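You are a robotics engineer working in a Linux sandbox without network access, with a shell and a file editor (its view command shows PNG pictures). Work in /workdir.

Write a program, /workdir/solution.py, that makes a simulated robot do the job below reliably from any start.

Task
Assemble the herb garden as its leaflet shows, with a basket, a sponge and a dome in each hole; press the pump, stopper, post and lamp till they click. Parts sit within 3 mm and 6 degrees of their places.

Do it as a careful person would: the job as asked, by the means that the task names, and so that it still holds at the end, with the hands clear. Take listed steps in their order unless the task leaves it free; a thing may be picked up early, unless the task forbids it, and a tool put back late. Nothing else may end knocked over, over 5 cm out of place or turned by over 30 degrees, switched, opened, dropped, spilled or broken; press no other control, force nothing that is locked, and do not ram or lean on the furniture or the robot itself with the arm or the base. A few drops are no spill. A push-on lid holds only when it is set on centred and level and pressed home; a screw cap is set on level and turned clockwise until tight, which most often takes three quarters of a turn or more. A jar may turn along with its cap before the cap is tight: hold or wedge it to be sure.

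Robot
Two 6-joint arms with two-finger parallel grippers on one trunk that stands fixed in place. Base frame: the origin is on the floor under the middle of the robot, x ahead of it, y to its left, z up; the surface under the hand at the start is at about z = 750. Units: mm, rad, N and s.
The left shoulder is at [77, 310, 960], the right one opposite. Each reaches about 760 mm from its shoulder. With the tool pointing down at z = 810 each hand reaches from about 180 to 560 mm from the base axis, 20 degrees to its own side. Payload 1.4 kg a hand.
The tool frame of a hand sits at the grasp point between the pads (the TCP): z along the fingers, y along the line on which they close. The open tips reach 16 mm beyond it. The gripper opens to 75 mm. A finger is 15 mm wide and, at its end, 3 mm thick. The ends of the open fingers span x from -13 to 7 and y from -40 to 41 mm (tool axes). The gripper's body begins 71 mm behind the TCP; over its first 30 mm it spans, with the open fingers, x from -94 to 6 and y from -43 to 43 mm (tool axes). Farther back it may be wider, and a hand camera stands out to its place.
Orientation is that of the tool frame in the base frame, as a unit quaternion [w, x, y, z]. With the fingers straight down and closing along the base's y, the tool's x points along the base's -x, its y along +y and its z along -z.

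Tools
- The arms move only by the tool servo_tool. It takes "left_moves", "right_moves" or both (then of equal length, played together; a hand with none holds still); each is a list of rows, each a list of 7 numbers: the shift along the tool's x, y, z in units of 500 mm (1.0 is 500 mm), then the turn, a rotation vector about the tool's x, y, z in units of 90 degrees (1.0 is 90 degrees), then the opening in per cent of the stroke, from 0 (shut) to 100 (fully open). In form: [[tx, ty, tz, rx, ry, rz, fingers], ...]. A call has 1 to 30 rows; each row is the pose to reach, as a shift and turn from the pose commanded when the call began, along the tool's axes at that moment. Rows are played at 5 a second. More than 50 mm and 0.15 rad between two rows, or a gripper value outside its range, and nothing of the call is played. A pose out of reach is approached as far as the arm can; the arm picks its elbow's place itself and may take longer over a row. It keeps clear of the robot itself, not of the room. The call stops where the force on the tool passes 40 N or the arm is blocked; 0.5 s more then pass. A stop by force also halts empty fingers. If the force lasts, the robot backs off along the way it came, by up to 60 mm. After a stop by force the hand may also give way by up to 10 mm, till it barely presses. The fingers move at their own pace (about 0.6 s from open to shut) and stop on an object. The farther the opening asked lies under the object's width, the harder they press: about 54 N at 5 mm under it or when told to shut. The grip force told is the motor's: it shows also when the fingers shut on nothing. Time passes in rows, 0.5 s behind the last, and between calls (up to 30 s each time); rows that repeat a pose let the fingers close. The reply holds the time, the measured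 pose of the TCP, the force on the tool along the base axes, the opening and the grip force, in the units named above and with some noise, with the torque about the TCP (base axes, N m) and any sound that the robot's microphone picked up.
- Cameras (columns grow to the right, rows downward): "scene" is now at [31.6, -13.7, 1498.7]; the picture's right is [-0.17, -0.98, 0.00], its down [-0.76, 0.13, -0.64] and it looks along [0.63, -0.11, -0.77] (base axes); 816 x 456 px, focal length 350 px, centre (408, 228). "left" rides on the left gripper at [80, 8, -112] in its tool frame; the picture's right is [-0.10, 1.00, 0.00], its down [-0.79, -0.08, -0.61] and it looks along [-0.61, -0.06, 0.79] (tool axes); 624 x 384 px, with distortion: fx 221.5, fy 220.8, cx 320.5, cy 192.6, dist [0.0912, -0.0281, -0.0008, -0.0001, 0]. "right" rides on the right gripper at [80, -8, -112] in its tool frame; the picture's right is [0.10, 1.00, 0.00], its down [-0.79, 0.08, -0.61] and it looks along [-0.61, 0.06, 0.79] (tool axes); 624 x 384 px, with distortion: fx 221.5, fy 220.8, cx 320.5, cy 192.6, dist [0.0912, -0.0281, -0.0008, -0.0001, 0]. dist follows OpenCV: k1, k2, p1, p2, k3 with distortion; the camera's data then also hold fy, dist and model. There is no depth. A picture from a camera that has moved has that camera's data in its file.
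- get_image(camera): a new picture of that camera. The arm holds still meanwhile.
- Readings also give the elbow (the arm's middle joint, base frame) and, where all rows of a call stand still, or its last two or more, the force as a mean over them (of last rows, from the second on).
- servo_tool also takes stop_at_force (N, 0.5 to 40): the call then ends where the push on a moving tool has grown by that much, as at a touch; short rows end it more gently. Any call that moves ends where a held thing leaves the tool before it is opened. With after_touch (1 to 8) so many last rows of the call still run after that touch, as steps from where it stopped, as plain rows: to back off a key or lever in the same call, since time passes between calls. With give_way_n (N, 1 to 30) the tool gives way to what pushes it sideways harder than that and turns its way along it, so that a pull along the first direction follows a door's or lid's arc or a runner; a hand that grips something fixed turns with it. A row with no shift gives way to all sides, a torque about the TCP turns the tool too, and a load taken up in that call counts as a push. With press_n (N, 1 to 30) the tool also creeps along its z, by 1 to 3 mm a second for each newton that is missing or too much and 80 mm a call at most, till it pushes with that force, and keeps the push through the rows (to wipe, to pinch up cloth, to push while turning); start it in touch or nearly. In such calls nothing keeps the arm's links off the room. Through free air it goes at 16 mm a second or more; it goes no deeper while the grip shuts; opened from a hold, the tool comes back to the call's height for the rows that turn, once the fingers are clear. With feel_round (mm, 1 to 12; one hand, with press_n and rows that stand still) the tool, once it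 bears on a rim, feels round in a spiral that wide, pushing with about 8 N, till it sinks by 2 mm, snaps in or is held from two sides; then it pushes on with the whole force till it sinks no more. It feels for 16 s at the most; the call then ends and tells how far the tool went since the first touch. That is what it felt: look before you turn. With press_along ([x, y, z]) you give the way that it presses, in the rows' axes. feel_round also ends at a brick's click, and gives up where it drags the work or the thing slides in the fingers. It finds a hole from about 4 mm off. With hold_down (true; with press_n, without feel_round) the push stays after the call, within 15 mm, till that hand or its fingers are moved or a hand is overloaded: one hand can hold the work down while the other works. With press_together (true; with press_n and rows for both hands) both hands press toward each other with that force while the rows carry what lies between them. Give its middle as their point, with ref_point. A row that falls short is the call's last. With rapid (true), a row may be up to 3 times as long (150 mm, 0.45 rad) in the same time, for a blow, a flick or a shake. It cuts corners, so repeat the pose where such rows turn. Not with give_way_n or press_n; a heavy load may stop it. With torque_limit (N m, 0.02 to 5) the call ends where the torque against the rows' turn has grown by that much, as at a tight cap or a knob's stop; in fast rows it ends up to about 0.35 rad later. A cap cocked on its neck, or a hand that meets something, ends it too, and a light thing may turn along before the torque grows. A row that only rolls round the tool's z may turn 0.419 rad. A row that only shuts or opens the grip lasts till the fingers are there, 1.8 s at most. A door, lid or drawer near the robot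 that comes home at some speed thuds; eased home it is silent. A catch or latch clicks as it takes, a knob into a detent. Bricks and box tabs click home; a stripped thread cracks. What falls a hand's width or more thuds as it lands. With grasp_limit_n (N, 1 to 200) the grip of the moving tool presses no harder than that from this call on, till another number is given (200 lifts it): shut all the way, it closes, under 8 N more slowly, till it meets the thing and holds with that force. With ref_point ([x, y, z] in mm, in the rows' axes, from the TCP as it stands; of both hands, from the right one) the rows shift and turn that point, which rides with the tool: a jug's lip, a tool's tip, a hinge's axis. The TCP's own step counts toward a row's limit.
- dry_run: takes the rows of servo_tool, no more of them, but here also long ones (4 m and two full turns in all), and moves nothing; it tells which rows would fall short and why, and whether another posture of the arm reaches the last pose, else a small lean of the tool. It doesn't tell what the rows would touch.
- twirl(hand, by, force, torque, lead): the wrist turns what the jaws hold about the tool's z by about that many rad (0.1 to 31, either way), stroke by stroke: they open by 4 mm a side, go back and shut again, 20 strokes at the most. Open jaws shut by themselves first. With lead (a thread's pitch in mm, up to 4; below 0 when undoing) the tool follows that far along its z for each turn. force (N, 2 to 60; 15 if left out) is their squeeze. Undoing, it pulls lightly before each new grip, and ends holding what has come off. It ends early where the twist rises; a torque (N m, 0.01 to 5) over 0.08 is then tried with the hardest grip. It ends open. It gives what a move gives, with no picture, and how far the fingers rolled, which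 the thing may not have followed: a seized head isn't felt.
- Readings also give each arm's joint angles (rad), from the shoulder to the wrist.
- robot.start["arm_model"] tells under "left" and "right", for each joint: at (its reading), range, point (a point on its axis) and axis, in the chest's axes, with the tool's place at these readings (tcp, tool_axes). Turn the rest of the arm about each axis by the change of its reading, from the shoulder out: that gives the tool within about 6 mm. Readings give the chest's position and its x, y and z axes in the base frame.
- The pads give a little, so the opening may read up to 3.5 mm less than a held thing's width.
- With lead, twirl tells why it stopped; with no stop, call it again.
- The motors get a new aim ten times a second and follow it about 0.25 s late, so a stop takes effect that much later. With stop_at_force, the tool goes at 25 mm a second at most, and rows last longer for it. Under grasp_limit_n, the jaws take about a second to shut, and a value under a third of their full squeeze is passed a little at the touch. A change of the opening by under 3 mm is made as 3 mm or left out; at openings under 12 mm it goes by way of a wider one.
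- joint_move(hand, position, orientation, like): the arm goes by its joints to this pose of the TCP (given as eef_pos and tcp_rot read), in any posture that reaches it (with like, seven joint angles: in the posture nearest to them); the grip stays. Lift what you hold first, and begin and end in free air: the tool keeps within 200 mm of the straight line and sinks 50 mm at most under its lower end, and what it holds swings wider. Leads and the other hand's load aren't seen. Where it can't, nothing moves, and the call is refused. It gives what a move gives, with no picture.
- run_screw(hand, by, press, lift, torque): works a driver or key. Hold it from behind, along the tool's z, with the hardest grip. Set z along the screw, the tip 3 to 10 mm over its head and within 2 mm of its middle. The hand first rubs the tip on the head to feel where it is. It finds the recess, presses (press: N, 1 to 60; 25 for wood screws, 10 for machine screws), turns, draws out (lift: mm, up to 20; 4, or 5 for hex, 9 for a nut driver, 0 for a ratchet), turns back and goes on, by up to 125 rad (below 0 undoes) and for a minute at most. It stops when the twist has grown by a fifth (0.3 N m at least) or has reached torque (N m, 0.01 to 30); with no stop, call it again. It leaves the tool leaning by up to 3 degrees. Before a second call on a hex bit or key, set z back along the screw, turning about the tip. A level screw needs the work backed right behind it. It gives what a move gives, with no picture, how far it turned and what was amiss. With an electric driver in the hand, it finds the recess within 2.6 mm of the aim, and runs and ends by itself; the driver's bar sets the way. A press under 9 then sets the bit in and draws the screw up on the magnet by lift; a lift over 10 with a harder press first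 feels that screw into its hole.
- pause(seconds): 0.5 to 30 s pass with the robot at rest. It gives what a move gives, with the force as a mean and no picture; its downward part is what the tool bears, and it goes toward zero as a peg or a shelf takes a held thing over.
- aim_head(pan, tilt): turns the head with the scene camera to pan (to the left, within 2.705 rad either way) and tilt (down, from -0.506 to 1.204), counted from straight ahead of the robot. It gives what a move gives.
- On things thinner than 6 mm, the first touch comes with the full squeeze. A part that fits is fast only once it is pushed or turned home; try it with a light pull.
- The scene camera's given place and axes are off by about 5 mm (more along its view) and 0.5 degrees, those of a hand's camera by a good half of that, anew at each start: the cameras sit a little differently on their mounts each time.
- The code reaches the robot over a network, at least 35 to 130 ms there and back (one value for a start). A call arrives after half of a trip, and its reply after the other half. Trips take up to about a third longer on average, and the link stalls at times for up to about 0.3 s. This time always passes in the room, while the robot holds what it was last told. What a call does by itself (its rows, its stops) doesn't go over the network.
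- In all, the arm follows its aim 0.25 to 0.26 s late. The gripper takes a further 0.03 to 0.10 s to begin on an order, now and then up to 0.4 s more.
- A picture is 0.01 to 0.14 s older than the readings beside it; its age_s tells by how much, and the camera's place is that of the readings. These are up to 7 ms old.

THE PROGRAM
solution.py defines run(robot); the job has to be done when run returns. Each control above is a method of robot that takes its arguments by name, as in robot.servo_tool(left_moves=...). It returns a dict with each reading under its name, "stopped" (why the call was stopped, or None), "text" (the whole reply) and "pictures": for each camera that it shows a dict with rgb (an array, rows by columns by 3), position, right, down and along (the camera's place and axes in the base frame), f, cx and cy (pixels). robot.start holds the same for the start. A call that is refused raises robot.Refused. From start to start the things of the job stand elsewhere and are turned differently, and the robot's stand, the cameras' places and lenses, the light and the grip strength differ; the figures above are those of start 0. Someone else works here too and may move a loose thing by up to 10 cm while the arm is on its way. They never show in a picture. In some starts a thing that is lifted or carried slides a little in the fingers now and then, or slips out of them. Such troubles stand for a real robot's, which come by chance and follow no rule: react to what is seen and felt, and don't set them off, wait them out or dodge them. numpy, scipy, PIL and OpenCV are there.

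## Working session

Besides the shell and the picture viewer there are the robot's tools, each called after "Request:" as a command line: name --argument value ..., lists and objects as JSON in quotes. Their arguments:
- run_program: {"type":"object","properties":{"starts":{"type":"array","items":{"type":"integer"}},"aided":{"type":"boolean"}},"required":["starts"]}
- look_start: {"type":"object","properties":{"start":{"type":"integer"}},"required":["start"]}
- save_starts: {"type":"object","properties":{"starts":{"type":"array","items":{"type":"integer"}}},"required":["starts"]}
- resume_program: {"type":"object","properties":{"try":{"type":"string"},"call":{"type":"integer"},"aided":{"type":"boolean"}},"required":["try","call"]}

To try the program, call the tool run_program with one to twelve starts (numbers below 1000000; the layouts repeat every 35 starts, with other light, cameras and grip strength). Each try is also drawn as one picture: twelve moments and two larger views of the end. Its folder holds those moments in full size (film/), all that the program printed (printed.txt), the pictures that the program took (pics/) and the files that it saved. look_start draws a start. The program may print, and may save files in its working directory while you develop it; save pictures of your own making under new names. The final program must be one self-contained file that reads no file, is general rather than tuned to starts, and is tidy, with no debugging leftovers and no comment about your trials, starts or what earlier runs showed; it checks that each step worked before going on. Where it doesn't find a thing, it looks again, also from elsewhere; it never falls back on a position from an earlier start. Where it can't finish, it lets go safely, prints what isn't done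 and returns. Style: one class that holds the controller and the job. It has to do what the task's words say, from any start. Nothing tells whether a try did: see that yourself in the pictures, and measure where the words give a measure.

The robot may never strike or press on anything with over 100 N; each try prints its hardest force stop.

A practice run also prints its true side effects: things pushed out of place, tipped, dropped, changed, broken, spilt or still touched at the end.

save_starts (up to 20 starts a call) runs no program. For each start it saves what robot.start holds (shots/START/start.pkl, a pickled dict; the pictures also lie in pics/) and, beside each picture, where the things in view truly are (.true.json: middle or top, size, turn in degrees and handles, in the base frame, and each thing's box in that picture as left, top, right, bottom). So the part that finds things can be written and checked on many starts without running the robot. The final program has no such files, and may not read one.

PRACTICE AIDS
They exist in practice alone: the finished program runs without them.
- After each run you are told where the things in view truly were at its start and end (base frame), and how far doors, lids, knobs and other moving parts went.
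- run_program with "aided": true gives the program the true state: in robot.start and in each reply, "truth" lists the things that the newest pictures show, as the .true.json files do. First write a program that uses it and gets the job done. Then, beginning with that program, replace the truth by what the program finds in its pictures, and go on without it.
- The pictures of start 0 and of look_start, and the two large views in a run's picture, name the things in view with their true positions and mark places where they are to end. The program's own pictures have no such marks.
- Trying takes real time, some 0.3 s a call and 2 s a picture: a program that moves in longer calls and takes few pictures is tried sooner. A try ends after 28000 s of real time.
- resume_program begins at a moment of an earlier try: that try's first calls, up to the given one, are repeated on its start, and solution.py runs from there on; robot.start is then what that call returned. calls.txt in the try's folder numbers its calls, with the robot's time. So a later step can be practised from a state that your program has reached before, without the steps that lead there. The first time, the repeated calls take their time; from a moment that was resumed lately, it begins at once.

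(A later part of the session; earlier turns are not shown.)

```bash
cd /workdir; cat src/c_camera.py src/d_kit.py
```

```text
# ------------------------------------------------------------------------------- pictures

EDGE_WEIGHT = .4  # neighbouring edge points share their errors


def tone(rgb):
    log = np.log(rgb + 8)
    return np.stack([log.mean(-1), log[..., 0] - log[..., 1], log[..., 2] - log[..., 1]], -1)


def unlike(tones, material):
    """How far tones lie from a material's, in units of its spread."""
    return np.sqrt(((tones - TONE[material]) / SPREAD[material]) ** 2 @ np.ones(3, np.float32))


def balance(picture):
    """Gains of red, green and blue that give the trays' wood its usual colour, or None without wood."""
    rgb = cv2.blur(picture['rgb'].astype(np.float32), (5, 5))[::3, ::3]
    wood = rgb[unlike(tone(rgb), WOOD) < 2.2]
    return np.float32((195, 154, 99) / np.median(wood, 0)) if len(wood) > 800 else None


def read_picture(picture, gains=1):
    u, _, v = np.linalg.svd(np.array([picture['right'], picture['down'], picture['along']], float).T)
    told = pose(picture['position'], u @ v)
    rgb = cv2.GaussianBlur(picture['rgb'].astype(np.float32), (0, 0), 0.7) * gains
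    tones = tone(rgb)
    return Record(rgb=rgb, far=np.array([unlike(tones, material) for material in range(len(TONE))]), told=told, T=told,
                  focal=np.array([picture['f'], picture.get('fy', picture['f'])]),
                  centre=np.array([picture['cx'], picture['cy']]), dist=picture.get('dist', np.zeros(5)))


def project(view, points):
    """Pixels of points given in the camera's frame."""
    depth = np.maximum(points[..., 2], 1)
    x, y = points[..., 0] / depth, points[..., 1] / depth
    k1, k2, p1, p2, k3 = view.dist
    r = np.minimum(x * x + y * y, 3.0)
    gain = 1 + r * (k1 + r * (k2 + r * k3))
    return np.stack([x * gain + 2 * p1 * x * y + p2 * (r + 2 * x * x),
                     y * gain + p1 * (r + 2 * y * y) + 2 * p2 * x * y], -1) * view.focal + view.centre


def in_picture(view, pixels):
    return ((pixels > 4) & (pixels < np.array(view.rgb.shape[1::-1]) - 5)).all(-1)


def sample(image, pixels):
    grid = pixels.reshape(-1, pixels.shape[-2], 2).astype(np.float32)
    values = cv2.remap(image, grid, None, cv2.INTER_LINEAR, borderMode=cv2.BORDER_REPLICATE)
    return values.reshape(*pixels.shape[:-1], -1)


def hidden(points, eye, hulls, margin):
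    """Which points lie behind one of the convex bodies, grown by the margin."""
    covered = np.zeros(len(points), bool)
    for planes in hulls:
        along = (points - eye) @ planes[:, :3].T + 1e-9
        cut = (margin - planes[:, :3] @ eye - planes[:, 3]) / along
        covered |= np.where(along < 0, cut, 0).max(1, initial=0) < np.where(along > 0, cut, 1).min(1, initial=1)
    return covered


def clearance(points, hulls):
    """Least distance from the points to the convex bodies; negative inside."""
    return min([(points @ planes[:, :3].T + planes[:, 3]).max(1).min() for planes in hulls], default=np.inf)


def outline(view, shape, T, covers=()):
    """Edge points that show of a shape at T, with the covers (shape, pose) in the way.

    Poses are in the camera's frame. The normals are in pixels and point into the material.
    """
    edges, eye = shape.edges, inv(T)[:3, 3]
    sight = unit(eye - edges[:, :3])
    one, other = (edges[:, 6:9] * sight).sum(1), (edges[:, 9:12] * sight).sum(1)
    creased = (edges[:, 12] > 0) & (one > .15) & (other > .15)
    index = np.flatnonzero(creased | ((one > 0) != (other > 0)))
    seen = apply(T, edges[index, :3])
    index = index[(seen[:, 2] > 20) & in_picture(view, project(view, seen))]
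    index = index[~hidden(edges[index, :3], eye, shape.hulls, -0.4)]
    for cover, place in covers:
        if len(index):
            back = inv(place)
            index = index[~hidden(apply(back @ T, edges[index, :3]), back[:3, 3], cover.hulls, 0.8)]
    points, along, one, other = np.split(edges[index, :12], 4, 1)
    creased, bend = creased[index], (one * other).sum(1, keepdims=True)
    along = np.where(bend > .8, unit(np.cross(one + other, sight[index])), along)
    inward = np.where(creased[:, None], other * bend - one, -one - other)
    pixels = project(view, apply(T, points))
    normals = unit(project(view, apply(T, points + .1 * along)) - pixels)[:, ::-1] * (-1, 1)
    normals *= np.sign(((project(view, apply(T, points + .1 * inward)) - pixels) * normals).sum(1))[:, None]
    return Record(index=index, points=points, pixels=pixels, normals=normals,
                  material=np.where(creased, LIT, edges[index, 13]).astype(int))


def find_edges(view, line, reach):
    """For each outline point the offset (pixels) to the fitting edge nearby, and its weight."""
    steps = np.arange(-reach - 1.5, reach + 1.6, .5)
    across = line.pixels[:, None] + steps[:, None] * line.normals[:, None]
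    along = (line.normals[:, ::-1] * (-1, 1))[:, None]
    colour = sum(sample(view.rgb, across + k * along) for k in (-1, 0, 1)) / 3
    far = unlike(tone(colour), line.material[:, None])
    contrast = np.linalg.norm(colour[:, 4:] - colour[:, :-4], axis=-1)
    before, middle, after = contrast[:, :-2], contrast[:, 1:-1], contrast[:, 2:]
    weight = np.clip((middle - 5) / 20, 0, 1) * np.clip((far[:, :-6] - far[:, 6:]) / .2, 0, 1)
    weight *= (middle >= before) & (middle > after)
    best = np.arange(len(weight)), (weight * middle ** .3 * np.exp(-.5 * (steps[3:-3] / reach) ** 2)).argmax(1)
    curve = np.minimum(before[best] - 2 * middle[best] + after[best], -1e-6)
    return np.clip(steps[3:-3][best[1]] + .25 * (before[best] - after[best]) / curve, -reach, reach), weight[best]


def unlike_at(view, material, pixels):
    columns, rows = np.moveaxis(np.clip(pixels + .5, 0, np.array(view.rgb.shape[1::-1]) - 1).astype(int), -1, 0)
    return view.far[material, rows, columns]


def filling(view, material, pixels):
    """How well each set of pixels shows the material, from 0 to 1."""
    return (in_picture(view, pixels) / (1 + (unlike_at(view, material, pixels) / 1.7) ** 4)).mean(-1)


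def agreement(view, line, pixels, gap):
    """How well the outline would fit at each set of pixels, from 0 to 1."""
    inner = unlike_at(view, line.material, pixels + gap * line.normals)
    outer = unlike_at(view, line.material, pixels - gap * line.normals)
    alike = np.where(line.material == LIT, .5, 1 / (1 + (inner / 2.2) ** 4))
    return (alike * np.tanh(np.maximum(outer - inner, 0)) * in_picture(view, pixels)).mean(-1)


def slopes(view, line, T):
    """Pixels that each outline point moves along its normal per twist of the shape, and of the camera."""
    seen = apply(T, line.points)
    pull = np.stack([((project(view, seen + step) - line.pixels) * line.normals).sum(1)
                     for step in .01 * np.eye(3)], 1) / .01
    own = pull @ T[:3, :3]
    return np.c_[own, np.cross(line.points, own)], -np.c_[pull, np.cross(seen, pull)]


def robust_step(slope, offset, weight, reach, prior, drift):
    """The step that best explains the offsets, outliers aside, and the information it rests on.

    prior is the information held before, about a point from which the estimate is off by drift.
    """
    step = np.zeros(len(prior))
    for _ in range(4):
        weighted = slope.T * (weight / (1 + ((offset - slope @ step) * 2.5 / reach) ** 2) ** 2)
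        total = prior + weighted @ slope
        step = np.linalg.solve(total, weighted @ offset - prior @ drift)
    return step, total


# -------------------------------------------------------------------------------- the kit

TABLE, TRAY_FLOOR, TANK_RIM = 750.0, 24.0, 75.0
HOLES = [(x, y) for y in (29, -29) for x in (-66, 66)]
FILLER, PEG = (0, -42), (0, 82.5)

# A part's frame has its origin under its middle (the lamp's: under its cap) and z upward.
TRAY = join(block(280, 320, 29.5, 30, WOOD, corner=11, sides=False, solid=False, step=10))
TANK = join(block(240, 135, 0, 75, WHITE, corner=14, crease=True, solid=False, step=6),
            block(232, 127, 4, 75, WHITE, corner=10, rims=(1,), hole=True, crease=True, step=6),
            frame(240, 135, 4, 0, 75), block(232, 127, 0, 4, WHITE, rims=(), sides=False),
            block(36, 30, 0, 75, WHITE, *PEG, crease=True), block(15, 15, 75, 97, BLACK, *PEG, step=2),
            block(50, 40, 4, 11, GREEN, solid=False), block(44, 34, 4, 11, GREEN, hole=True), frame(50, 40, 3, 4, 11))
PUMP = join(block(42, 32, 0, 30, SLATE, crease=True, step=2), lathe([(4, 30), (4, 42)], BLACK, rims=(), sides=False))
DECK = join(block(230, 125, 0, 4, GREEN, corner=10, sides=False, step=6),
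            *[lathe([(17, 0), (17, 4)], GREEN, *hole, hole=True, rims=(1,)) for hole in HOLES],
            lathe([(10, 0), (10, 4)], GREEN, *FILLER, hole=True, rims=(1,)),
            block(12, 34, 4, 27, GREEN, y=5, rims=(), sides=False))
STOPPER = join(lathe([(13, 8), (13, 20)], BLUE, crease=True), lathe([(9.4, 0), (9.4, 8)], BLUE, rims=(0,)))
COLLAR = join(lathe([(20, 36), (20, 48)], BLACK), lathe([(16, 36), (16, 48)], LIT, hole=True, rims=(1,), crease=True))
BASKET = join(COLLAR, lathe([(11, 0), (15.5, 36)], BLACK, rims=(0,), sides=False))
RACK = lathe([(30, 0), (30, 19.5)], WOOD, rims=(), sides=False)
RACKED_BASKET = join(RACK, COLLAR, lathe([(15, 20), (15.5, 36)], BLACK, rims=(0,), sides=False))
DIMPLE = lathe([(3.7, 50), (3.7, 55)], LIT, hole=True, rims=(1,), crease=True)
SPONGE = join(lathe([(9.5, 0), (13.7, 55)], BROWN, crease=True), DIMPLE)
RACKED_SPONGE = join(RACK, lathe([(12, 20), (13.7, 55)], BROWN, crease=True), DIMPLE)
DOME = join(lathe([(24, 0), (22.7, 18), (21.5, 25), (18, 30.5), (11, 34.3), (3, 35.5)], CLEAR))
POST = join(block(24, 24, 0, 160, STEEL, step=5), block(15, 15, 160, 182, BLACK, step=2))
LAMP = join(block(200, 48, 0, 16, WHITE, y=-83, corner=12, crease=True, step=5),
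            block(28, 45, 0, 16, WHITE, y=-36.5, crease=True), block(28, 28, 0, 26, WHITE, crease=True, step=2))

# core: radius and height of a disc that shows the part's material from anywhere above.
# repeat: the turn after which it looks the same, 0 if it is round.
KINDS = dict(
    tray=Record(count=2, shape=TRAY, material=WOOD, core=(125, 24), repeat=180),
    tank=Record(count=1, shape=TANK, material=WHITE, core=(55, 50), repeat=360),
    deck=Record(count=1, shape=DECK, material=GREEN, core=(50, 4), repeat=360),
    lamp=Record(count=1, shape=LAMP, material=WHITE, core=(10, 24), repeat=360),
    post=Record(count=1, shape=POST, material=STEEL, core=(8, 110), repeat=90),
    stopper=Record(count=1, shape=STOPPER, material=BLUE, core=(10, 18), repeat=0),
    dome=Record(count=4, shape=DOME, material=CLEAR, core=(18, 24), repeat=0),
    basket=Record(count=4, shape=BASKET, racked=RACKED_BASKET, material=BLACK, core=(17, 44), repeat=0),
    sponge=Record(count=4, shape=SPONGE, racked=RACKED_SPONGE, material=BROWN, core=(9, 42), repeat=0),
    pump=Record(count=1, shape=PUMP, material=SLATE, core=(14, 24), repeat=180))

# Back edge (x) and thickness (y) of a finger along the tool's z; its front edge is at x = 6.
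FINGER = [(-45, -44.7, 22.1), (-25, -34.4, 13.5), (-3, -20.8, 5.9), (10, -10.5, 4.0), (16, -5.0, 2.7)]
FINGERS = {side: join(loft([oblong(6 - back, thick, z, (6 + back) / 2, side * thick / 2) for z, back, thick in FINGER],
                           BLACK, rims=(4,), step=2)) for side in (-1, 1)}
PALM = join(block(100, 130, -200, -45, BLACK, x=-44, rims=(), sides=False))
FINGER_POINTS = np.array([(x, y, z) for z in (16, 10, 3, -4, -12, -22, -33, -45, -60)
                          for back, thick in [[np.interp(z, *np.transpose(FINGER)[[0, k]]) for k in (1, 2)]]
                          for x in np.linspace(back - 2 - max(0, -45 - z), 7, 3 + (z < 0) + (z < -20)) for y in (0, thick)])
BODY_POINTS = np.array([*itertools.product(np.linspace(-94, 6, 7), np.linspace(-43, 43, 6), (-68,)),
                        *itertools.product((-94, -44, 6), (-43, -15, 15, 43), (-90, -115)),
                        *itertools.product((72, 87, 102), (-22, 0, 22), (-104, -120, -138)),
                        *itertools.product((20, 45), (-15, 15), (-135, -165))])
MOUNTS = dict(left=from_twist([80, 7.9, -111.1, -.4968, -.548, 1.602]),
              right=from_twist([80, -7.9, -111.1, -.534, -.484, 1.4165]))

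# -------------------------------------------------------------------------------- the arm

LOWEST = np.array([-2.583, -1.536, .035, -1.536, .035, -2.059])
HIGHEST = np.array([3.019, 2.059, 3.054, 1.536, 3.107, 2.059])
UPPER_ARM, FOREARM, FOREARM_SLANT = 264.0, np.hypot(245, 60), np.arctan2(245, 60)
STIFFNESS = np.array([80, 80, 80, 10, 10, 10]) * 1e3  # N mm per rad
FRICTION = np.array([6, 15, 11, 10, 10, 8]) * 1e-3  # rad by which each joint trails its aim
TREMOR = FRICTION * (1, 1, -1, 1, 1, 1)
ROW_UNITS = np.array([500] * 3 + [np.pi / 2] * 3)
ROBOT_PLATE = hull([oblong(300, 760, z, x=-5) for z in (880, 915)])
WRIST_TO_TOOL = shift(44, 0, 166.3)


def shoulder(sign):
    """Foot of an arm; sign is 1 for the right arm and -1 for the left one."""
    return np.array([60.0, -300.0 * sign, 960.0])


def forward(sign, q):
    return (pose(shoulder(sign)) @ turn('z', sign * q[0]) @ shift(20) @ turn('y', q[1]) @ shift(z=UPPER_ARM)
            @ turn('y', q[2] - np.pi / 2) @ shift(245, 0, 60) @ turn('y', q[3]) @ shift(74)
            @ turn('z', sign * (np.pi / 2 - q[4])) @ turn('y', np.pi / 2) @ turn('z', sign * q[5]) @ WRIST_TO_TOOL)


def backward(sign, T):
    """Joint angles for a tool pose; beyond the reach, those of the stretched arm pointing there."""
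    wrist = T[:3, 3] - T[:3, :3] @ WRIST_TO_TOOL[:3, 3] - shoulder(sign)
    swing = np.arctan2(wrist[1], wrist[0])
    local = turn('z', -swing) @ T
    pitch, sway = np.arctan2(-local[2, 2], local[0, 2]), np.arcsin(np.clip(local[1, 2], -1, 1))
    out, up = np.hypot(*wrist[:2]) - 20 - 74 * np.cos(pitch), wrist[2] + 74 * np.sin(pitch)
    bend = np.arccos(np.clip((out ** 2 + up ** 2 - UPPER_ARM ** 2 - FOREARM ** 2) / (2 * UPPER_ARM * FOREARM), -1, 1))
    lift = np.arctan2(out, up) - np.arctan2(FOREARM * np.sin(bend), UPPER_ARM + FOREARM * np.cos(bend))
    rest = (turn('y', pitch) @ turn('z', sway) @ turn('y', np.pi / 2)).T @ local
    return np.array([sign * swing, lift, bend + np.pi / 2 - FOREARM_SLANT, pitch - lift - bend + FOREARM_SLANT,
                     np.pi / 2 - sign * sway, sign * np.arctan2(rest[1, 0], rest[0, 0])])


def leeway(q):
    """How far (rad) the joints are from their stops, and the elbow from being stretched."""
    return min((q - LOWEST).min(), (HIGHEST - q).min(), (q[2] - np.pi / 2 + FOREARM_SLANT - .25) / 2)


def jacobian(sign, q):
    """Shift and turn of the tool, along the base's axes, per rad of each joint."""
    T = forward(sign, q)
    steps = [to_twist(inv(T) @ forward(sign, q + step)) / 1e-4 for step in 1e-4 * np.eye(6)]
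    return np.kron(np.eye(2), T[:3, :3]) @ np.transpose(steps)
```

```bash
cd /workdir; cat src/e_see.py src/f_move.py
```

```text
# -------------------------------------------------------------------------------- the job

# Spreads of a part's pose: shifts in mm and turns in rad, in its own frame.
STANDING = np.array([.35, .35, .001, 1e-5, 1e-5, .004])  # from one picture to the next
UNSURE = np.array([8, 8, .01, 1e-4, 1e-4, .12])
SEATED = np.array([.05, .05, .05, 1e-4, 1e-4, 1e-4])
FREE = np.array([4, 4, 4, .1, .1, .1])
PLAY = np.array([.003, .004, .004, .005, .005, .005])  # of an arm's joints


class HerbGarden:
    """Controls both arms and assembles the herb garden.

    One filter holds the errors of the three cameras and the poses of all things. Each of them
    has a slot in doubt, their common covariance.
    """

    def __init__(self, robot):
        self.robot, self.reading, self.things, self.doubt = robot, robot.start, [], np.zeros((0, 0))
        self.head = Record(name='scene', sign=0, gains=[], state=np.zeros(6), slot=self.new_slot([5.0] * 3 + [.009] * 3))
        self.arms = [self.new_arm('left', -1), self.new_arm('right', 1)]
        self.left, self.right = self.arms

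    def new_slot(self, spread):
        self.doubt = block_diag(self.doubt, np.diag(np.square(spread)))
        return slice(len(self.doubt) - len(spread), len(self.doubt))

    def forget(self, thing, spread):
        """Marks a thing's pose as known only within the spread."""
        self.doubt[thing.slot], self.doubt[:, thing.slot] = 0, 0
        self.doubt[thing.slot, thing.slot] = np.diag(np.square(spread))

    def new_arm(self, name, sign):
        """An arm's state is what its readings miss: joint offsets, a shift of its foot, and joint play."""
        arm = Record(name=name, sign=sign, state=np.zeros(15), slot=self.new_slot(np.r_[[.03] * 3, [.05] * 3, 2, 2, 2, PLAY]),
                     mount=MOUNTS[name], mount_weight=np.diag([1 / 3] * 3 + [1 / .004] * 3) ** 2, mount_looks=0,
                     gains=[], held=None, grip=75.0)
        arm.command = self.read_pose(arm)
        arm.last_seen = backward(sign, arm.command)
        return arm

    # ---------------------------------------------------------------- where everything is

    def read_pose(self, arm):
        w, x, y, z = self.reading[arm.name + '_tcp_rot']
        return pose(self.reading[arm.name + '_eef_pos'], Rotation.from_quat([x, y, z, w]).as_matrix())

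    def opening(self, arm):
        return self.reading[arm.name + '_opening']

    @staticmethod
    def fading(arm, q):
        """The share of the joint play last seen that still holds at these joint angles."""
        return np.exp(-np.linalg.norm(q - arm.last_seen) / .5)

    def true_pose(self, arm, q, state=None):
        state = arm.state if state is None else state
        return pose(state[6:9]) @ forward(arm.sign, q + state[:6] + self.fading(arm, q) * state[9:])

    def joints_for(self, arm, T):
        """The joint readings at which the tool truly stands at T."""
        q = backward(arm.sign, pose(-arm.state[6:9]) @ T) - arm.state[:6]
        return q - self.fading(arm, q) * arm.state[9:]

    def hand(self, arm):
        return self.true_pose(arm, backward(arm.sign, self.read_pose(arm)))

    def where(self, thing):
        """A thing's pose is kept relative to its holder: a hand, the tank or nothing."""
        if thing.holder is None:
            return thing.T
        return (self.hand(thing.holder) if self.is_held(thing) else thing.holder.T) @ thing.T

    def is_held(self, thing):
        return any(arm.held is thing for arm in self.arms)

    def all(self, kind):
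        return [thing for thing in self.things if thing.kind == kind]

    def floor(self, places):
        """Height of the table or tray under each place."""
        height = np.full(np.shape(places)[:-1], TABLE)
        for tray in self.all('tray'):
            local = (np.asarray(places)[..., :2] - tray.T[:2, 3]) @ tray.T[:2, :2]
            height = np.where((np.abs(local) < (140, 160)).all(-1), TABLE + TRAY_FLOOR, height)
        return height

    # ----------------------------------------------------------------------------- seeing

    def eye_pose(self, view, state):
        if view.eye is self.head:
            return view.told @ from_twist(state)
        return self.true_pose(view.eye, view.q, state) @ view.eye.mount

    def in_view(self, view, thing):
        """A thing's pose in the camera's frame."""
        if thing.holder is view.eye:
            return inv(view.eye.mount) @ thing.T
        return inv(view.T) @ self.where(thing)

    def covers(self, view):
        """All that may hide something in this view, as (thing or None, shape, pose in the camera's frame)."""
        found = [(thing, thing.shape, self.in_view(view, thing)) for thing in self.things if thing.shape.hulls]
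        if view.eye is not self.head:
            back = inv(view.eye.mount)
            found += [(None, FINGERS[side], back @ shift(y=side * view.opening / 2)) for side in FINGERS]
            found.append((None, PALM, back))
        return found

    @staticmethod
    def trace(view, thing, T, covers):
        """Outline of a thing at T, less what the covers hide."""
        def apart(shape, place):
            ranges = np.linalg.norm([T[:3, 3], place[:3, 3]], axis=1)
            halves = np.arcsin(np.minimum(np.array([thing.shape.radius, shape.radius]) / ranges, 1))
            return np.arccos(np.clip(T[:3, 3] @ place[:3, 3] / ranges.prod(), -1, 1)) > halves.sum()
        near = [(shape, place) for other, shape, place in covers
                if other is None or other is not thing and not apart(shape, place)]
        return outline(view, thing.shape, T, near)

    def snap(self, eye):
        """Takes a picture and places its camera by what is known so far."""
        picture = self.robot.get_image(camera=eye.name)['pictures'][eye.name]
        gains = balance(picture) if len(eye.gains) < 3 else None
        if gains is not None:
            eye.gains.append(gains)
        view = read_picture(picture, np.mean(eye.gains, 0) if eye.gains else 1)
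        view.eye = eye
        if eye is not self.head:
            view.q, view.opening = backward(eye.sign, view.told @ inv(MOUNTS[eye.name])), self.opening(eye)
            kept = np.r_[np.ones(9), np.full(6, self.fading(eye, view.q))]
            eye.state, eye.last_seen = eye.state * kept, view.q
            self.doubt[eye.slot] *= kept[:, None]
            self.doubt[:, eye.slot] *= kept
            self.doubt[eye.slot, eye.slot] += np.diag(np.r_[np.full(9, 1e-7), PLAY ** 2 * (1.3 - kept[9:] ** 2)])
            if eye.held is None and view.opening > 50 and eye.mount_looks < 6:
                self.match_fingers(view)
        view.T = self.eye_pose(view, eye.state)
        return view

    def match_fingers(self, view):
        """Finds where the camera really sits on the hand from the open fingers in its picture."""
        arm, mount = view.eye, view.eye.mount
        for reach in (12, 9, 6, 4, 3, 2) if arm.mount_looks < 2 else (3, 2):
            rows = []
            for side, finger in FINGERS.items():
                T = inv(mount) @ shift(y=side * view.opening / 2)
                line = outline(view, finger, T)
                rows.append(np.c_[slopes(view, line, T)[1], np.transpose(find_edges(view, line, reach))][line.pixels[:, 1] < 250])
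            slope, offset, weight = np.split(np.vstack(rows), (6, 7), 1)
            step, total = robust_step(slope, offset[:, 0], weight[:, 0], reach, arm.mount_weight, to_twist(inv(arm.mount) @ mount))
            mount = mount @ from_twist(step)
        arm.mount, arm.mount_weight, arm.mount_looks = mount, total / (3 if arm.mount_looks < 2 else 1), arm.mount_looks + 1

    def eye_slopes(self, view, state):
        back = inv(self.eye_pose(view, state))
        return np.transpose([to_twist(back @ self.eye_pose(view, state + step)) / 1e-4 for step in 1e-4 * np.eye(len(state))])

    def sweep(self, view):
        """The camera state within its doubt that best lays the outlines on the picture, coarsely."""
        eye, covers = view.eye, self.covers(view)
        placed = [(thing, self.in_view(view, thing)) for thing in self.things if thing.holder is not eye]
        lines = [(self.trace(view, thing, T, covers), T) for thing, T in placed]
        points = np.vstack([apply(T, line.points) for line, T in lines])
        if len(points) < 40:
            return eye.state
        some = np.linspace(0, len(points) - 1, 350).astype(int)
        line = Record(normals=np.vstack([line.normals for line, _ in lines])[some],
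                      material=np.concatenate([line.material for line, _ in lines])[some])
        slope = self.eye_slopes(view, eye.state)
        doubt = self.doubt[eye.slot, eye.slot]
        spread = slope @ doubt @ slope.T
        rough = np.sqrt(np.diag(spread)[3:].max()) > .025
        steps = np.radians(np.arange(-9, 9.1, .75) if rough else np.arange(-2, 2.1, .5))
        turns = np.array(list(itertools.product(steps, steps, np.radians(np.arange(-7.5, 7.6, 1.5) if rough else [0]))))
        seen = project(view, points[some] @ Rotation.from_rotvec(turns).as_matrix())
        scores = agreement(view, line, seen, 2.5) * (1 - .1 * np.linalg.norm(turns, axis=1) / steps[-1])
        return eye.state + doubt @ slope.T @ np.linalg.solve(spread, np.r_[0, 0, 0, turns[scores.argmax()]])

    def measure(self, view, thing, covers, reach):
        """Slopes, offsets and weights of a thing's edges; sets its match from 0 to 1, or None if it is unseen."""
        T = self.in_view(view, thing)
        line, thing.match = self.trace(view, thing, T, covers), None
        if len(line.points) < 10:
            return None
        offset, weight = find_edges(view, line, reach)
        thing.match = np.mean(weight * np.exp(-(offset / (.75 * reach)) ** 2))
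        return Record(thing=thing, line=line, slopes=slopes(view, line, T), offset=offset, weight=weight * EDGE_WEIGHT)

    def match_one(self, view, thing, spread, reaches=(4, 3, 2, 2)):
        """Moves one thing alone until its outline lies on the picture's edges."""
        before = thing.T
        for reach in reaches:
            edges = self.measure(view, thing, self.covers(view), reach)
            if edges is not None:
                step, _ = robust_step(edges.slopes[0], edges.offset, edges.weight, reach, np.diag(spread ** -2.0),
                                      to_twist(inv(before) @ thing.T))
                thing.T = thing.T @ from_twist(step)

    def match(self, view):
        """Moves the camera and all things until the outlines lie on the picture's edges. Tells whether they do."""
        eye, eyes = view.eye, [self.head, *self.arms]
        for thing in self.things:
            self.doubt[thing.slot, thing.slot] += np.diag(thing.spread ** 2)
        poses, states, prior = [thing.T for thing in self.things], [other.state for other in eyes], np.linalg.inv(self.doubt)
        drift, total = np.zeros(len(prior)), None
        drift[eye.slot] = self.sweep(view) - eye.state
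        for reach in (6, 4, 3, 2, 2, None):
            for thing, T in zip(self.things, poses):
                thing.T = T @ from_twist(drift[thing.slot])
            for other, state in zip(eyes, states):
                other.state = state + drift[other.slot]
            view.T = self.eye_pose(view, eye.state)
            if reach is None:
                break
            covers, moves, rows = self.covers(view), self.eye_slopes(view, eye.state), []
            seen = [edges for thing in self.things for edges in [self.measure(view, thing, covers, reach)] if edges]
            for edges in seen:
                thing, (own, camera) = edges.thing, edges.slopes
                slope = np.zeros((len(own), len(prior)))
                slope[:, thing.slot] = own
                if thing.holder is not eye:
                    slope[:, eye.slot] = camera @ moves
                if thing.holder is not None and not self.is_held(thing):
                    pull = own[:, :3] @ thing.T[:3, :3].T
                    slope[:, thing.holder.slot] = np.c_[pull, np.cross(apply(thing.T, edges.line.points), pull)]
                rows.append((slope, edges.offset, edges.weight * (thing.match > .25)))
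            if rows:
                step, total = robust_step(*map(np.concatenate, zip(*rows)), reach, prior, drift)
                drift += step
        fitting = sum(len(edges.offset) for edges in seen if edges.thing.match > .4 and edges.thing.holder is not eye)
        if fitting >= 60:
            self.doubt = np.linalg.inv(total)
            return True
        for thing, T in zip(self.things, poses):
            thing.T = T
        for other, state in zip(eyes, states):
            other.state = state
        view.T = self.eye_pose(view, eye.state)
        return False

    def core_score(self, view, thing, places):
        """How well the picture shows the thing's colour if it stands at each of the places."""
        kind = KINDS[thing.kind]
        disc = np.vstack([circle(kind.core[0], kind.core[1])[::3], circle(kind.core[0] / 2, kind.core[1])[::6]])
        return filling(view, kind.material, project(view, apply(inv(view.T), places[:, None] + disc)))

    def search(self, view, thing, centre, extent):
        """Likely standing poses of a thing within the extent round a place, as (score, pose)."""
        kind, back = KINDS[thing.kind], inv(view.T)
        big = kind.core[0] > 30
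        pitch = np.linalg.norm(view.T[:3, 3] - [*centre[:2], TABLE]) / view.focal[0] * (3 if big else 1.3)
        axes = [np.arange(c - e, c + e, pitch) for c, e in zip(centre, np.broadcast_to(extent, 2))]
        places = np.stack(np.meshgrid(*axes), -1).reshape(-1, 2)
        places = np.c_[places, np.full(len(places), TABLE) if thing.kind in ('tray', 'tank') else self.floor(places)]
        colour = self.core_score(view, thing, places)
        likely = colour > max(.15, .45 * colour.max())
        places, colour, found = places[likely], colour[likely], []
        tiles = places[:, :2] // (200 if big else 80)
        for tile in np.unique(tiles, axis=0):
            here = np.flatnonzero((tiles == tile).all(1))
            for yaw in range(0, kind.repeat or 1, 3 if thing.shape.radius > 100 and kind.repeat > 90 else 10):
                line = outline(view, thing.shape, back @ pose(places[here].mean(0)) @ spin(yaw))
                if len(line.points) < 12:
                    continue
                some = np.linspace(0, len(line.points) - 1, min(70, len(line.points))).astype(int)
                pixels = project(view, apply(back, places[here, None] + apply(spin(yaw), line.points[some])))
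                line = Record(normals=line.normals[some], material=line.material[some])
                scores = colour[here] * agreement(view, line, pixels, 2.5 if big else 1.5)
                found += [(scores[i], pose(places[here[i]]) @ spin(yaw)) for i in np.argsort(-scores)[:3 if big else 40]]
        return found

    def likeness(self, view, thing):
        """How well a thing's edges and colour fit the picture where it is thought to be."""
        line = self.trace(view, thing, self.in_view(view, thing), self.covers(view))
        if thing.match is None or len(line.points) < 12:
            return 0
        colour = self.core_score(view, thing, thing.T[None, :3, 3])[0]
        return (thing.match * agreement(view, line, line.pixels[None], 1.5)[0] * colour) ** (1 / 3)

    def is_taken(self, thing, T):
        """Whether the thing would stand within another one at T."""
        if thing.kind == 'tray':
            return any(distance(T, other.T) < 270 for other in self.all('tray') if other is not thing)
        radius, height = KINDS[thing.kind].core
        points = apply(T, np.vstack([circle(radius, z)[::6] for z in (height / 2, height)] + [[0, 0, height / 2]]))
        return any(clearance(apply(inv(self.where(other)), points), other.shape.hulls) < 0 for other in self.things
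                   if other is not thing and distance(T, self.where(other)) < 200)

    def find(self, view, thing, candidates):
        """Puts a thing at the best of the candidate poses, if one fits. Tells whether one did."""
        kept, tried, best = thing.T, [], (.4, None)
        for _, T in sorted(candidates, key=lambda entry: -entry[0]):
            if any(distance(T, other) < 15 and abs(wrap(heading(T) - heading(other))) < 25 for other in tried):
                continue
            if not self.is_taken(thing, T):
                tried.append(T)
                thing.T = T
                self.match_one(view, thing, UNSURE)
                best = max(best, (self.likeness(view, thing), thing.T), key=lambda entry: entry[0])
            if len(tried) == 5:
                break
        thing.T, thing.match = (kept, 0) if best[1] is None else (best[1], best[0])
        if best[1] is not None:
            self.forget(thing, UNSURE)
        return best[1] is not None

    def discover(self, view):
        """Adds the things of the kit that are still missing and show in this view."""
        for name, kind in KINDS.items():
            areas = [((420, -150), (250, 520))] if name in ('tray', 'tank') else [(t.T[:2, 3], 145) for t in self.all('tray')]
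            candidates = None
            while len(self.all(name)) < kind.count:
                thing = Record(kind=name, shape=getattr(kind, 'racked', kind.shape), T=np.eye(4), holder=None,
                               spread=STANDING, match=None, slot=self.new_slot(UNSURE))
                candidates = candidates or [entry for area in areas for entry in self.search(view, thing, *area)]
                self.things.append(thing)
                if not self.find(view, thing, candidates):
                    self.things.pop()
                    break

    # ----------------------------------------------------------------------------- moving

    def send(self, arm, joints, grip=None, **options):
        """Plays a list of joint aims, a row each. Tells whether all of them were played."""
        arm.grip = arm.grip if grip is None else grip
        poses = [forward(arm.sign, q) for q in joints]
        for first in range(0, len(poses), 30):
            rows = [[*(to_twist(inv(arm.command) @ T) / ROW_UNITS).tolist(), arm.grip / .75] for T in poses[first:first + 30]]
            self.reading = self.robot.servo_tool(**{arm.name + '_moves': rows}, **options)
            if self.reading['stopped'] or 'out of reach' in self.reading['text']:
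                arm.command = self.read_pose(arm)
                return False
            arm.command = poses[first:first + 30][-1]
        return True

    def aim(self, arm):
        return backward(arm.sign, arm.command)

    def rows_through(self, arm, corners, pace=35):
        """Joint aims from the present one through the corners, eased in and out, about pace mm apart."""
        corners = np.array([self.aim(arm), *corners])
        fine = np.vstack([np.linspace(a, b, 8, endpoint=False) for a, b in zip(corners, corners[1:])] + [corners[-1:]])
        poses = [forward(arm.sign, q) for q in fine]
        steps = [to_twist(inv(A) @ B) for A, B in zip(poses, poses[1:])]
        length = np.cumsum([0] + [max(np.linalg.norm(s[:3]), 330 * np.linalg.norm(s[3:]), 1e-6) for s in steps])
        speeds = np.ones(int(length[-1] / pace) + 3)
        speeds[[0, -1]], speeds[-2] = .4, .75
        marks = np.cumsum(speeds) / speeds.sum() * length[-1]
        return list(np.transpose([np.interp(marks, length, column) for column in fine.T]))

    def line_to(self, arm, goal, pace=12, shake=False, **options):
        """Moves the tool straight to a pose. Shaking ends the move with a fading tremor that frees the joints."""
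        start = self.true_pose(arm, self.aim(arm))
        way = to_twist(inv(start) @ goal)
        rows = self.rows_through(arm, [self.joints_for(arm, start @ from_twist(way * t)) for t in (.25, .5, .75, 1)], pace)
        return self.finish(arm, rows, shake, **options)

    def finish(self, arm, rows, shake, **options):
        if shake:
            rows = rows + [rows[-1] + (-1) ** k * size * TREMOR for k, size in enumerate(np.linspace(1.8, .3, 8))] + rows[-1:]
        done = self.send(arm, rows, **options)
        if done and shake:
            arm.command = arm.command @ from_twist(.7 * to_twist(inv(arm.command) @ self.read_pose(arm)))
        return done

    def room(self, arm, T, opening, load=None, ignore=()):
        """Least gap between the hand at T, with a load given as (thing, pose in the tool's frame), and all else."""
        fingers = [(FINGER_POINTS + (0, opening / 2, 0)) * (1, side, 1) for side in (-1, 1)]
        carried = [] if load is None else [apply(load[1], load[0].shape.edges[::4, :3])]
        points = apply(T, np.vstack([BODY_POINTS, *fingers, *carried]))
        gaps = [(points[:, 2] - self.floor(points)).min(), clearance(points, [ROBOT_PLATE])]
        for thing in self.things:
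            if thing.shape.hulls and not self.is_held(thing) and not any(thing is other for other in ignore):
                local = apply(inv(self.where(thing)), points)
                local = local[np.linalg.norm(local, axis=1) < thing.shape.radius + 40]
                if len(local):
                    gaps.append(clearance(local, thing.shape.hulls))
        return min(gaps)

    def raised(self, arm, T, height):
        """Joints for a pose lifted to the height, and drawn in toward the shoulder as far as that takes."""
        inward = unit((shoulder(arm.sign) - T[:3, 3]) * (1, 1, 0))
        for pull in range(0, 300, 15):
            q = self.joints_for(arm, pose(pull * inward + (0, 0, max(0, height - T[2, 3]))) @ T)
            if leeway(q) > .05:
                return q
        return self.joints_for(arm, T)

    def travel(self, arm, goal, shake=False, **options):
        """Takes the hand to a pose by the lowest way that keeps it and its load clear of everything."""
        start, load = self.hand(arm), arm.held and (arm.held, arm.held.T)
        opening = self.opening(arm) if load else max(self.opening(arm), options.get('grip', 0))
        wanted, best = min(18, *[self.room(arm, T, opening, load) - 2 for T in (start, goal)]), (-np.inf, None)
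        for height in (0, 860, 890, 920, 950, 990, 1030):
            corners = [self.raised(arm, T, height) for T in (start, goal) if T[2, 3] < height] + [self.joints_for(arm, goal)]
            gap = min(self.room(arm, self.true_pose(arm, q), opening, load) for q in self.rows_through(arm, corners, 20)[1:])
            best = max(best, (gap, corners), key=lambda entry: entry[0])
            if gap >= wanted:
                break
        return self.finish(arm, self.rows_through(arm, best[1], 28 if load else 38), shake, **options)

    def park(self, arm):
        goal = pose((150, -560 * arm.sign, 1010)) @ tool(-60 * arm.sign, 0)
        if distance(self.hand(arm), goal) > 60:
            self.travel(arm, goal)
```

```bash
cd /workdir; cat dev/lib.py dev/t1.py dev/t4.py dev/x_collect.py dev/build.py; cat dev/fin.py | head -80
```

```text
import glob,pickle,os,sys
os.environ['OPENBLAS_NUM_THREADS']='1'
sys.path.insert(0,'/workdir/dev')
_src=''.join(open(f).read() for f in sorted(glob.glob('/workdir/src/[a-y]_*.py'))); _f='/tmp/all%d.py'%(os.getpid()%50); open(_f,'w').write(_src); exec(compile(_src,_f,'exec'))
np.set_printoptions(suppress=True,linewidth=170,precision=2)
def canvas(v,sc=2,g=.7):
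    im=cv2.resize(np.clip(v.rgb,0,255).astype(np.uint8)[:,:,::-1],None,fx=sc,fy=sc,interpolation=cv2.INTER_CUBIC)
    return (255*(im/255.)**g).astype(np.uint8)
def dots(im,uv,sc,col=(0,0,255),r=8):
    for u in uv: cv2.circle(im,tuple(np.round(((u+.5)*sc-.5)*8).astype(int)),r,col,-1,cv2.LINE_AA,3)
from lib import *
import zoom,time,lay
L=lay.layouts()
class Fake:
    def __init__(s,start,pics=None): s.start=start; s.pics=pics or start['pictures']
    def get_image(s,camera): return {'pictures':{camera:s.pics[camera]}}
def overlay(g,v,sc=2):
    im=canvas(v,sc); cov=g.covers(v)
    for t in g.things:
        l=g.trace(v,t,g.in_view(v,t),cov); dots(im,l.pixels,sc,r=6)
        if len(l.pixels): cv2.putText(im,'%s%.2f'%(t.kind[:2],t.match or 0),tuple((l.pixels.mean(0)*sc).astype(int)),0,.4,(0,255,255),1)
    return im
if __name__=='__main__':
  ims=[]
  for f in sys.argv[1:]:
    o,st=pickle.load(open(f,'rb')); g=HerbGarden(Fake(st,o['pictures'])); t0=time.time()
    v=g.snap(g.head); g.discover(v); print(time.time()-t0," ".join("%s %.2f"%(t.kind,t.match) for t in g.things)); g.match(v); print(time.time()-t0,g.head.state)
    for t in g.things: print(t.kind,t.T[:3,3].round(),round(heading(t.T)),round(t.match or 0,2),end='; ')
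    ims.append(overlay(g,v,2)[200:800,300:1500])
  zoom.pack(ims,1300)
from t1 import *
NM={'pump':'water pump','stopper':'filler stopper','basket':'net basket','sponge':'seed sponge','dome':'sprouting dome','deck':'planting deck'}
def replay(run,show=None,verbose=True):
    start,log=pickle.load(open(f'/workdir/runs/{run}/log.pkl','rb')); s=int(run.split('start')[1])%35
    r=Fake(start); g=HerbGarden(r); V=[]
    for n,k,o in log:
        if n!='get_image': g.reading=o; continue
        r.pics=o['pictures']; eye={'scene':g.head,'left':g.left,'right':g.right}[k['camera']]; t0=time.time()
        v=g.snap(eye)
        if eye is g.head:
            g.discover(v); out=[]
            for kk in KINDS:
                ts=g.all(kk); nn=NM.get(kk); bad=[t for t in ts if nn in L[s] and min(np.linalg.norm(t.T[:2,3]-u['centre'][:2]) for u in L[s][nn])>22]
                out.append('%s %d%s %.2f'%(kk[:2],len(ts),'!'*len(bad),min([t.match for t in ts],default=0)))
            if verbose: print(run,*out,[round(heading(t.T)) for t in g.all('tray')+g.all('tank')],L[s]['garden tank'][0]['yaw'])
        g.match(v); V.append(v)
        if verbose: print('  ',eye.name,'%.1f'%(time.time()-t0),(1000*eye.state[:6]).round() if eye.sign else '',eye.state[6:9].round(1),(1000*eye.state[9:]).round(),' '.join('%s%02d'%(t.kind[:2],100*t.match) for t in g.things if t.match is not None))
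        if show is not None: show.append(overlay(g,v,1.5) if eye.sign else overlay(g,v,1.5)[108:,150:1086])
    return g,V
if __name__=='__main__':
    ims=[]
    for run in sys.argv[1:]: replay(run,ims)
    zoom.pack(ims[:6],1900)
import pickle
class Rec:
    def __init__(s,r): s.r=r; s.start=r.start; s.log=[]; s.Refused=r.Refused
    def __getattr__(s,n):
        def f(**k):
            o=getattr(s.r,n)(**k); s.log.append((n,k,o)); return o
        return f
def run(robot):
    r=Rec(robot); g=HerbGarden(r)
    for a in g.arms: g.park(a)
    v=g.snap(g.head)
    th=r.log[-1][2].get('truth') or g.reading['truth']; p=[t for t in th if t['name']=='water pump'][0]['centre']
    for a,d,yaw in((g.left,(20,70,930),-20),(g.left,(120,20,880),-30),(g.right,(30,-230,950),20),(g.right,(40,-500,900),0)):
        T=pose((p[0]+d[0],p[1]+d[1],d[2]))@tool(yaw,15)
        if leeway(g.joints_for(a,T))<0: continue
        if d[2]==950: g.park(g.left)
        ok=g.travel(a,T,shake=True); print(ok,to_twist(inv(T)@g.hand(a)).round(3))
        robot_pic=r.get_image(camera=a.name)
    pickle.dump((robot.start,r.log),open('log.pkl','wb'))
import glob,sys
s=''.join(open(f).read() for f in sorted(glob.glob('/workdir/src/[a-y]_*.py')))
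if len(sys.argv)>1: s+='\n'+''.join(open('/workdir/dev/'+f).read() for f in sys.argv[1:])
else: s+=open('/workdir/src/z_run.py').read()
compile(s,'solution.py','exec'); open('/workdir/solution.py','w').write(s); print(s.count('\n'),'lines')
from lib import *
import zoom
MOUNT={'left':from_twist(np.array([80,7.9,-111.1,-.4968,-.548,1.602])),'right':from_twist(np.array([80,-7.9,-111.1,-.534,-.484,1.4165]))}
Z=(-45,-25,-3,10,16)
def finger(p,side):
    rings=[]
    for i,z in enumerate(Z):
        xb,t,xf=p[f'b{i}'],p[f't{i}'],p[f'f{i}']
        rings.append(oblong(xf-xb,t,z,(xf+xb)/2,side*t/2))
    return join(loft(rings,BLACK,rims=(4,),step=2,solid=False))
P=dict(b0=-58,b1=-40,b2=-22,b3=-10,b4=-5,t0=20,t1=14,t2=6,t3=4,t4=3,f0=6,f1=6,f2=6,f3=6,f4=6)
def fitall(obs,P,E,fixed,reaches):
    names=[k for k in P if k not in fixed]; P0=dict(P); keys=list(E); n0=len(names); N=n0+6*len(keys)
    for reach in reaches:
        S={s:finger(P,s) for s in(-1,1)}; D={}
        for s in S:
            D[s]=np.zeros((len(S[s].edges),3,n0))
            for j,k in enumerate(names):
                e=finger({**P,k:P[k]+1e-4},s).edges
                if len(e)==len(S[s].edges): D[s][:,:,j]=(e[:,:3]-S[s].edges[:,:3])/1e-4
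        B=[]
        for v,h,op,key in obs:
            for s in S:
                T=inv(MOUNT[h]@E[key])@shift(y=s*op/2); l=outline(v,S[s],T)
                d,w=find_edges(v,l,reach); a,b=slopes(v,l,T); i=n0+6*keys.index(key)
                B.append((np.r_[0:n0,i:i+6],np.c_[np.einsum('nk,nkj->nj',a[:,:3],D[s][l.index]),b],d,w*(l.pixels[:,1]<262)))
        pr=np.r_[np.full(n0,1/8**2),np.tile([1/4]*3+[1/.004]*3,len(keys))**2]; x0=np.r_[[P[k]-P0[k] for k in names],np.ravel([to_twist(E[k]) for k in keys])]; x=np.zeros(N)
        for it in range(5):
            H=np.diag(pr); g=-pr*x0; ss=sw=0
            for c,J,d,w0 in B:
                r=d-J@x[c]; w=w0/(1+(r/(reach/3))**2)**2; H[np.ix_(c,c)]+=J.T@(J*w[:,None]); g[c]+=J.T@(w*d); ss+=w@r**2; sw+=w.sum()
            x=np.linalg.solve(H,g)
        for j,k in enumerate(names): P[k]+=x[j]
        for i,k in enumerate(keys): E[k]=E[k]@from_twist(x[n0+6*i:n0+6*i+6])
    print('rms',np.sqrt(ss/sw),{k:round(float(v),1) for k,v in P.items()})
obs=[];E={}
for run in('007_start10','006_start24','005_start4'):
  for f in sorted(glob.glob(f'/workdir/runs/{run}/p0*.pkl')):
    o,st=pickle.load(open(f,'rb')); c=list(o['pictures'])[0]
    if c=='scene' or st[c+'_opening']<10: continue
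    obs.append((read_picture(o['pictures'][c]),c,st[c+'_opening'],(run,c))); E[(run,c)]=np.eye(4)
if __name__=='__main__':
    fitall(obs,P,E,('f0','f1','f2','f3','f4'),(10,8,6,4,3,2,2))
    fitall(obs,P,E,('f2',),(3,2,2,2))
    for k in E: print(k,(MOUNT[k[1]]@E[k])[:3,3]-MOUNT[k[1]][:3,3],np.degrees(to_twist(E[k])[3:]))
    ims=[]
    for v,h,op,key in [obs[i] for i in(4,8,33,36)]:
        im=canvas(v,3,.6)
        for s in(-1,1): dots(im,outline(v,finger(P,s),inv(MOUNT[h]@E[key])@shift(y=s*op/2)).pixels,3)
        ims.append(im[420:900,480:1410])
    zoom.pack(ims,1900); pickle.dump((P,E),open('fin.pkl','wb'))
```

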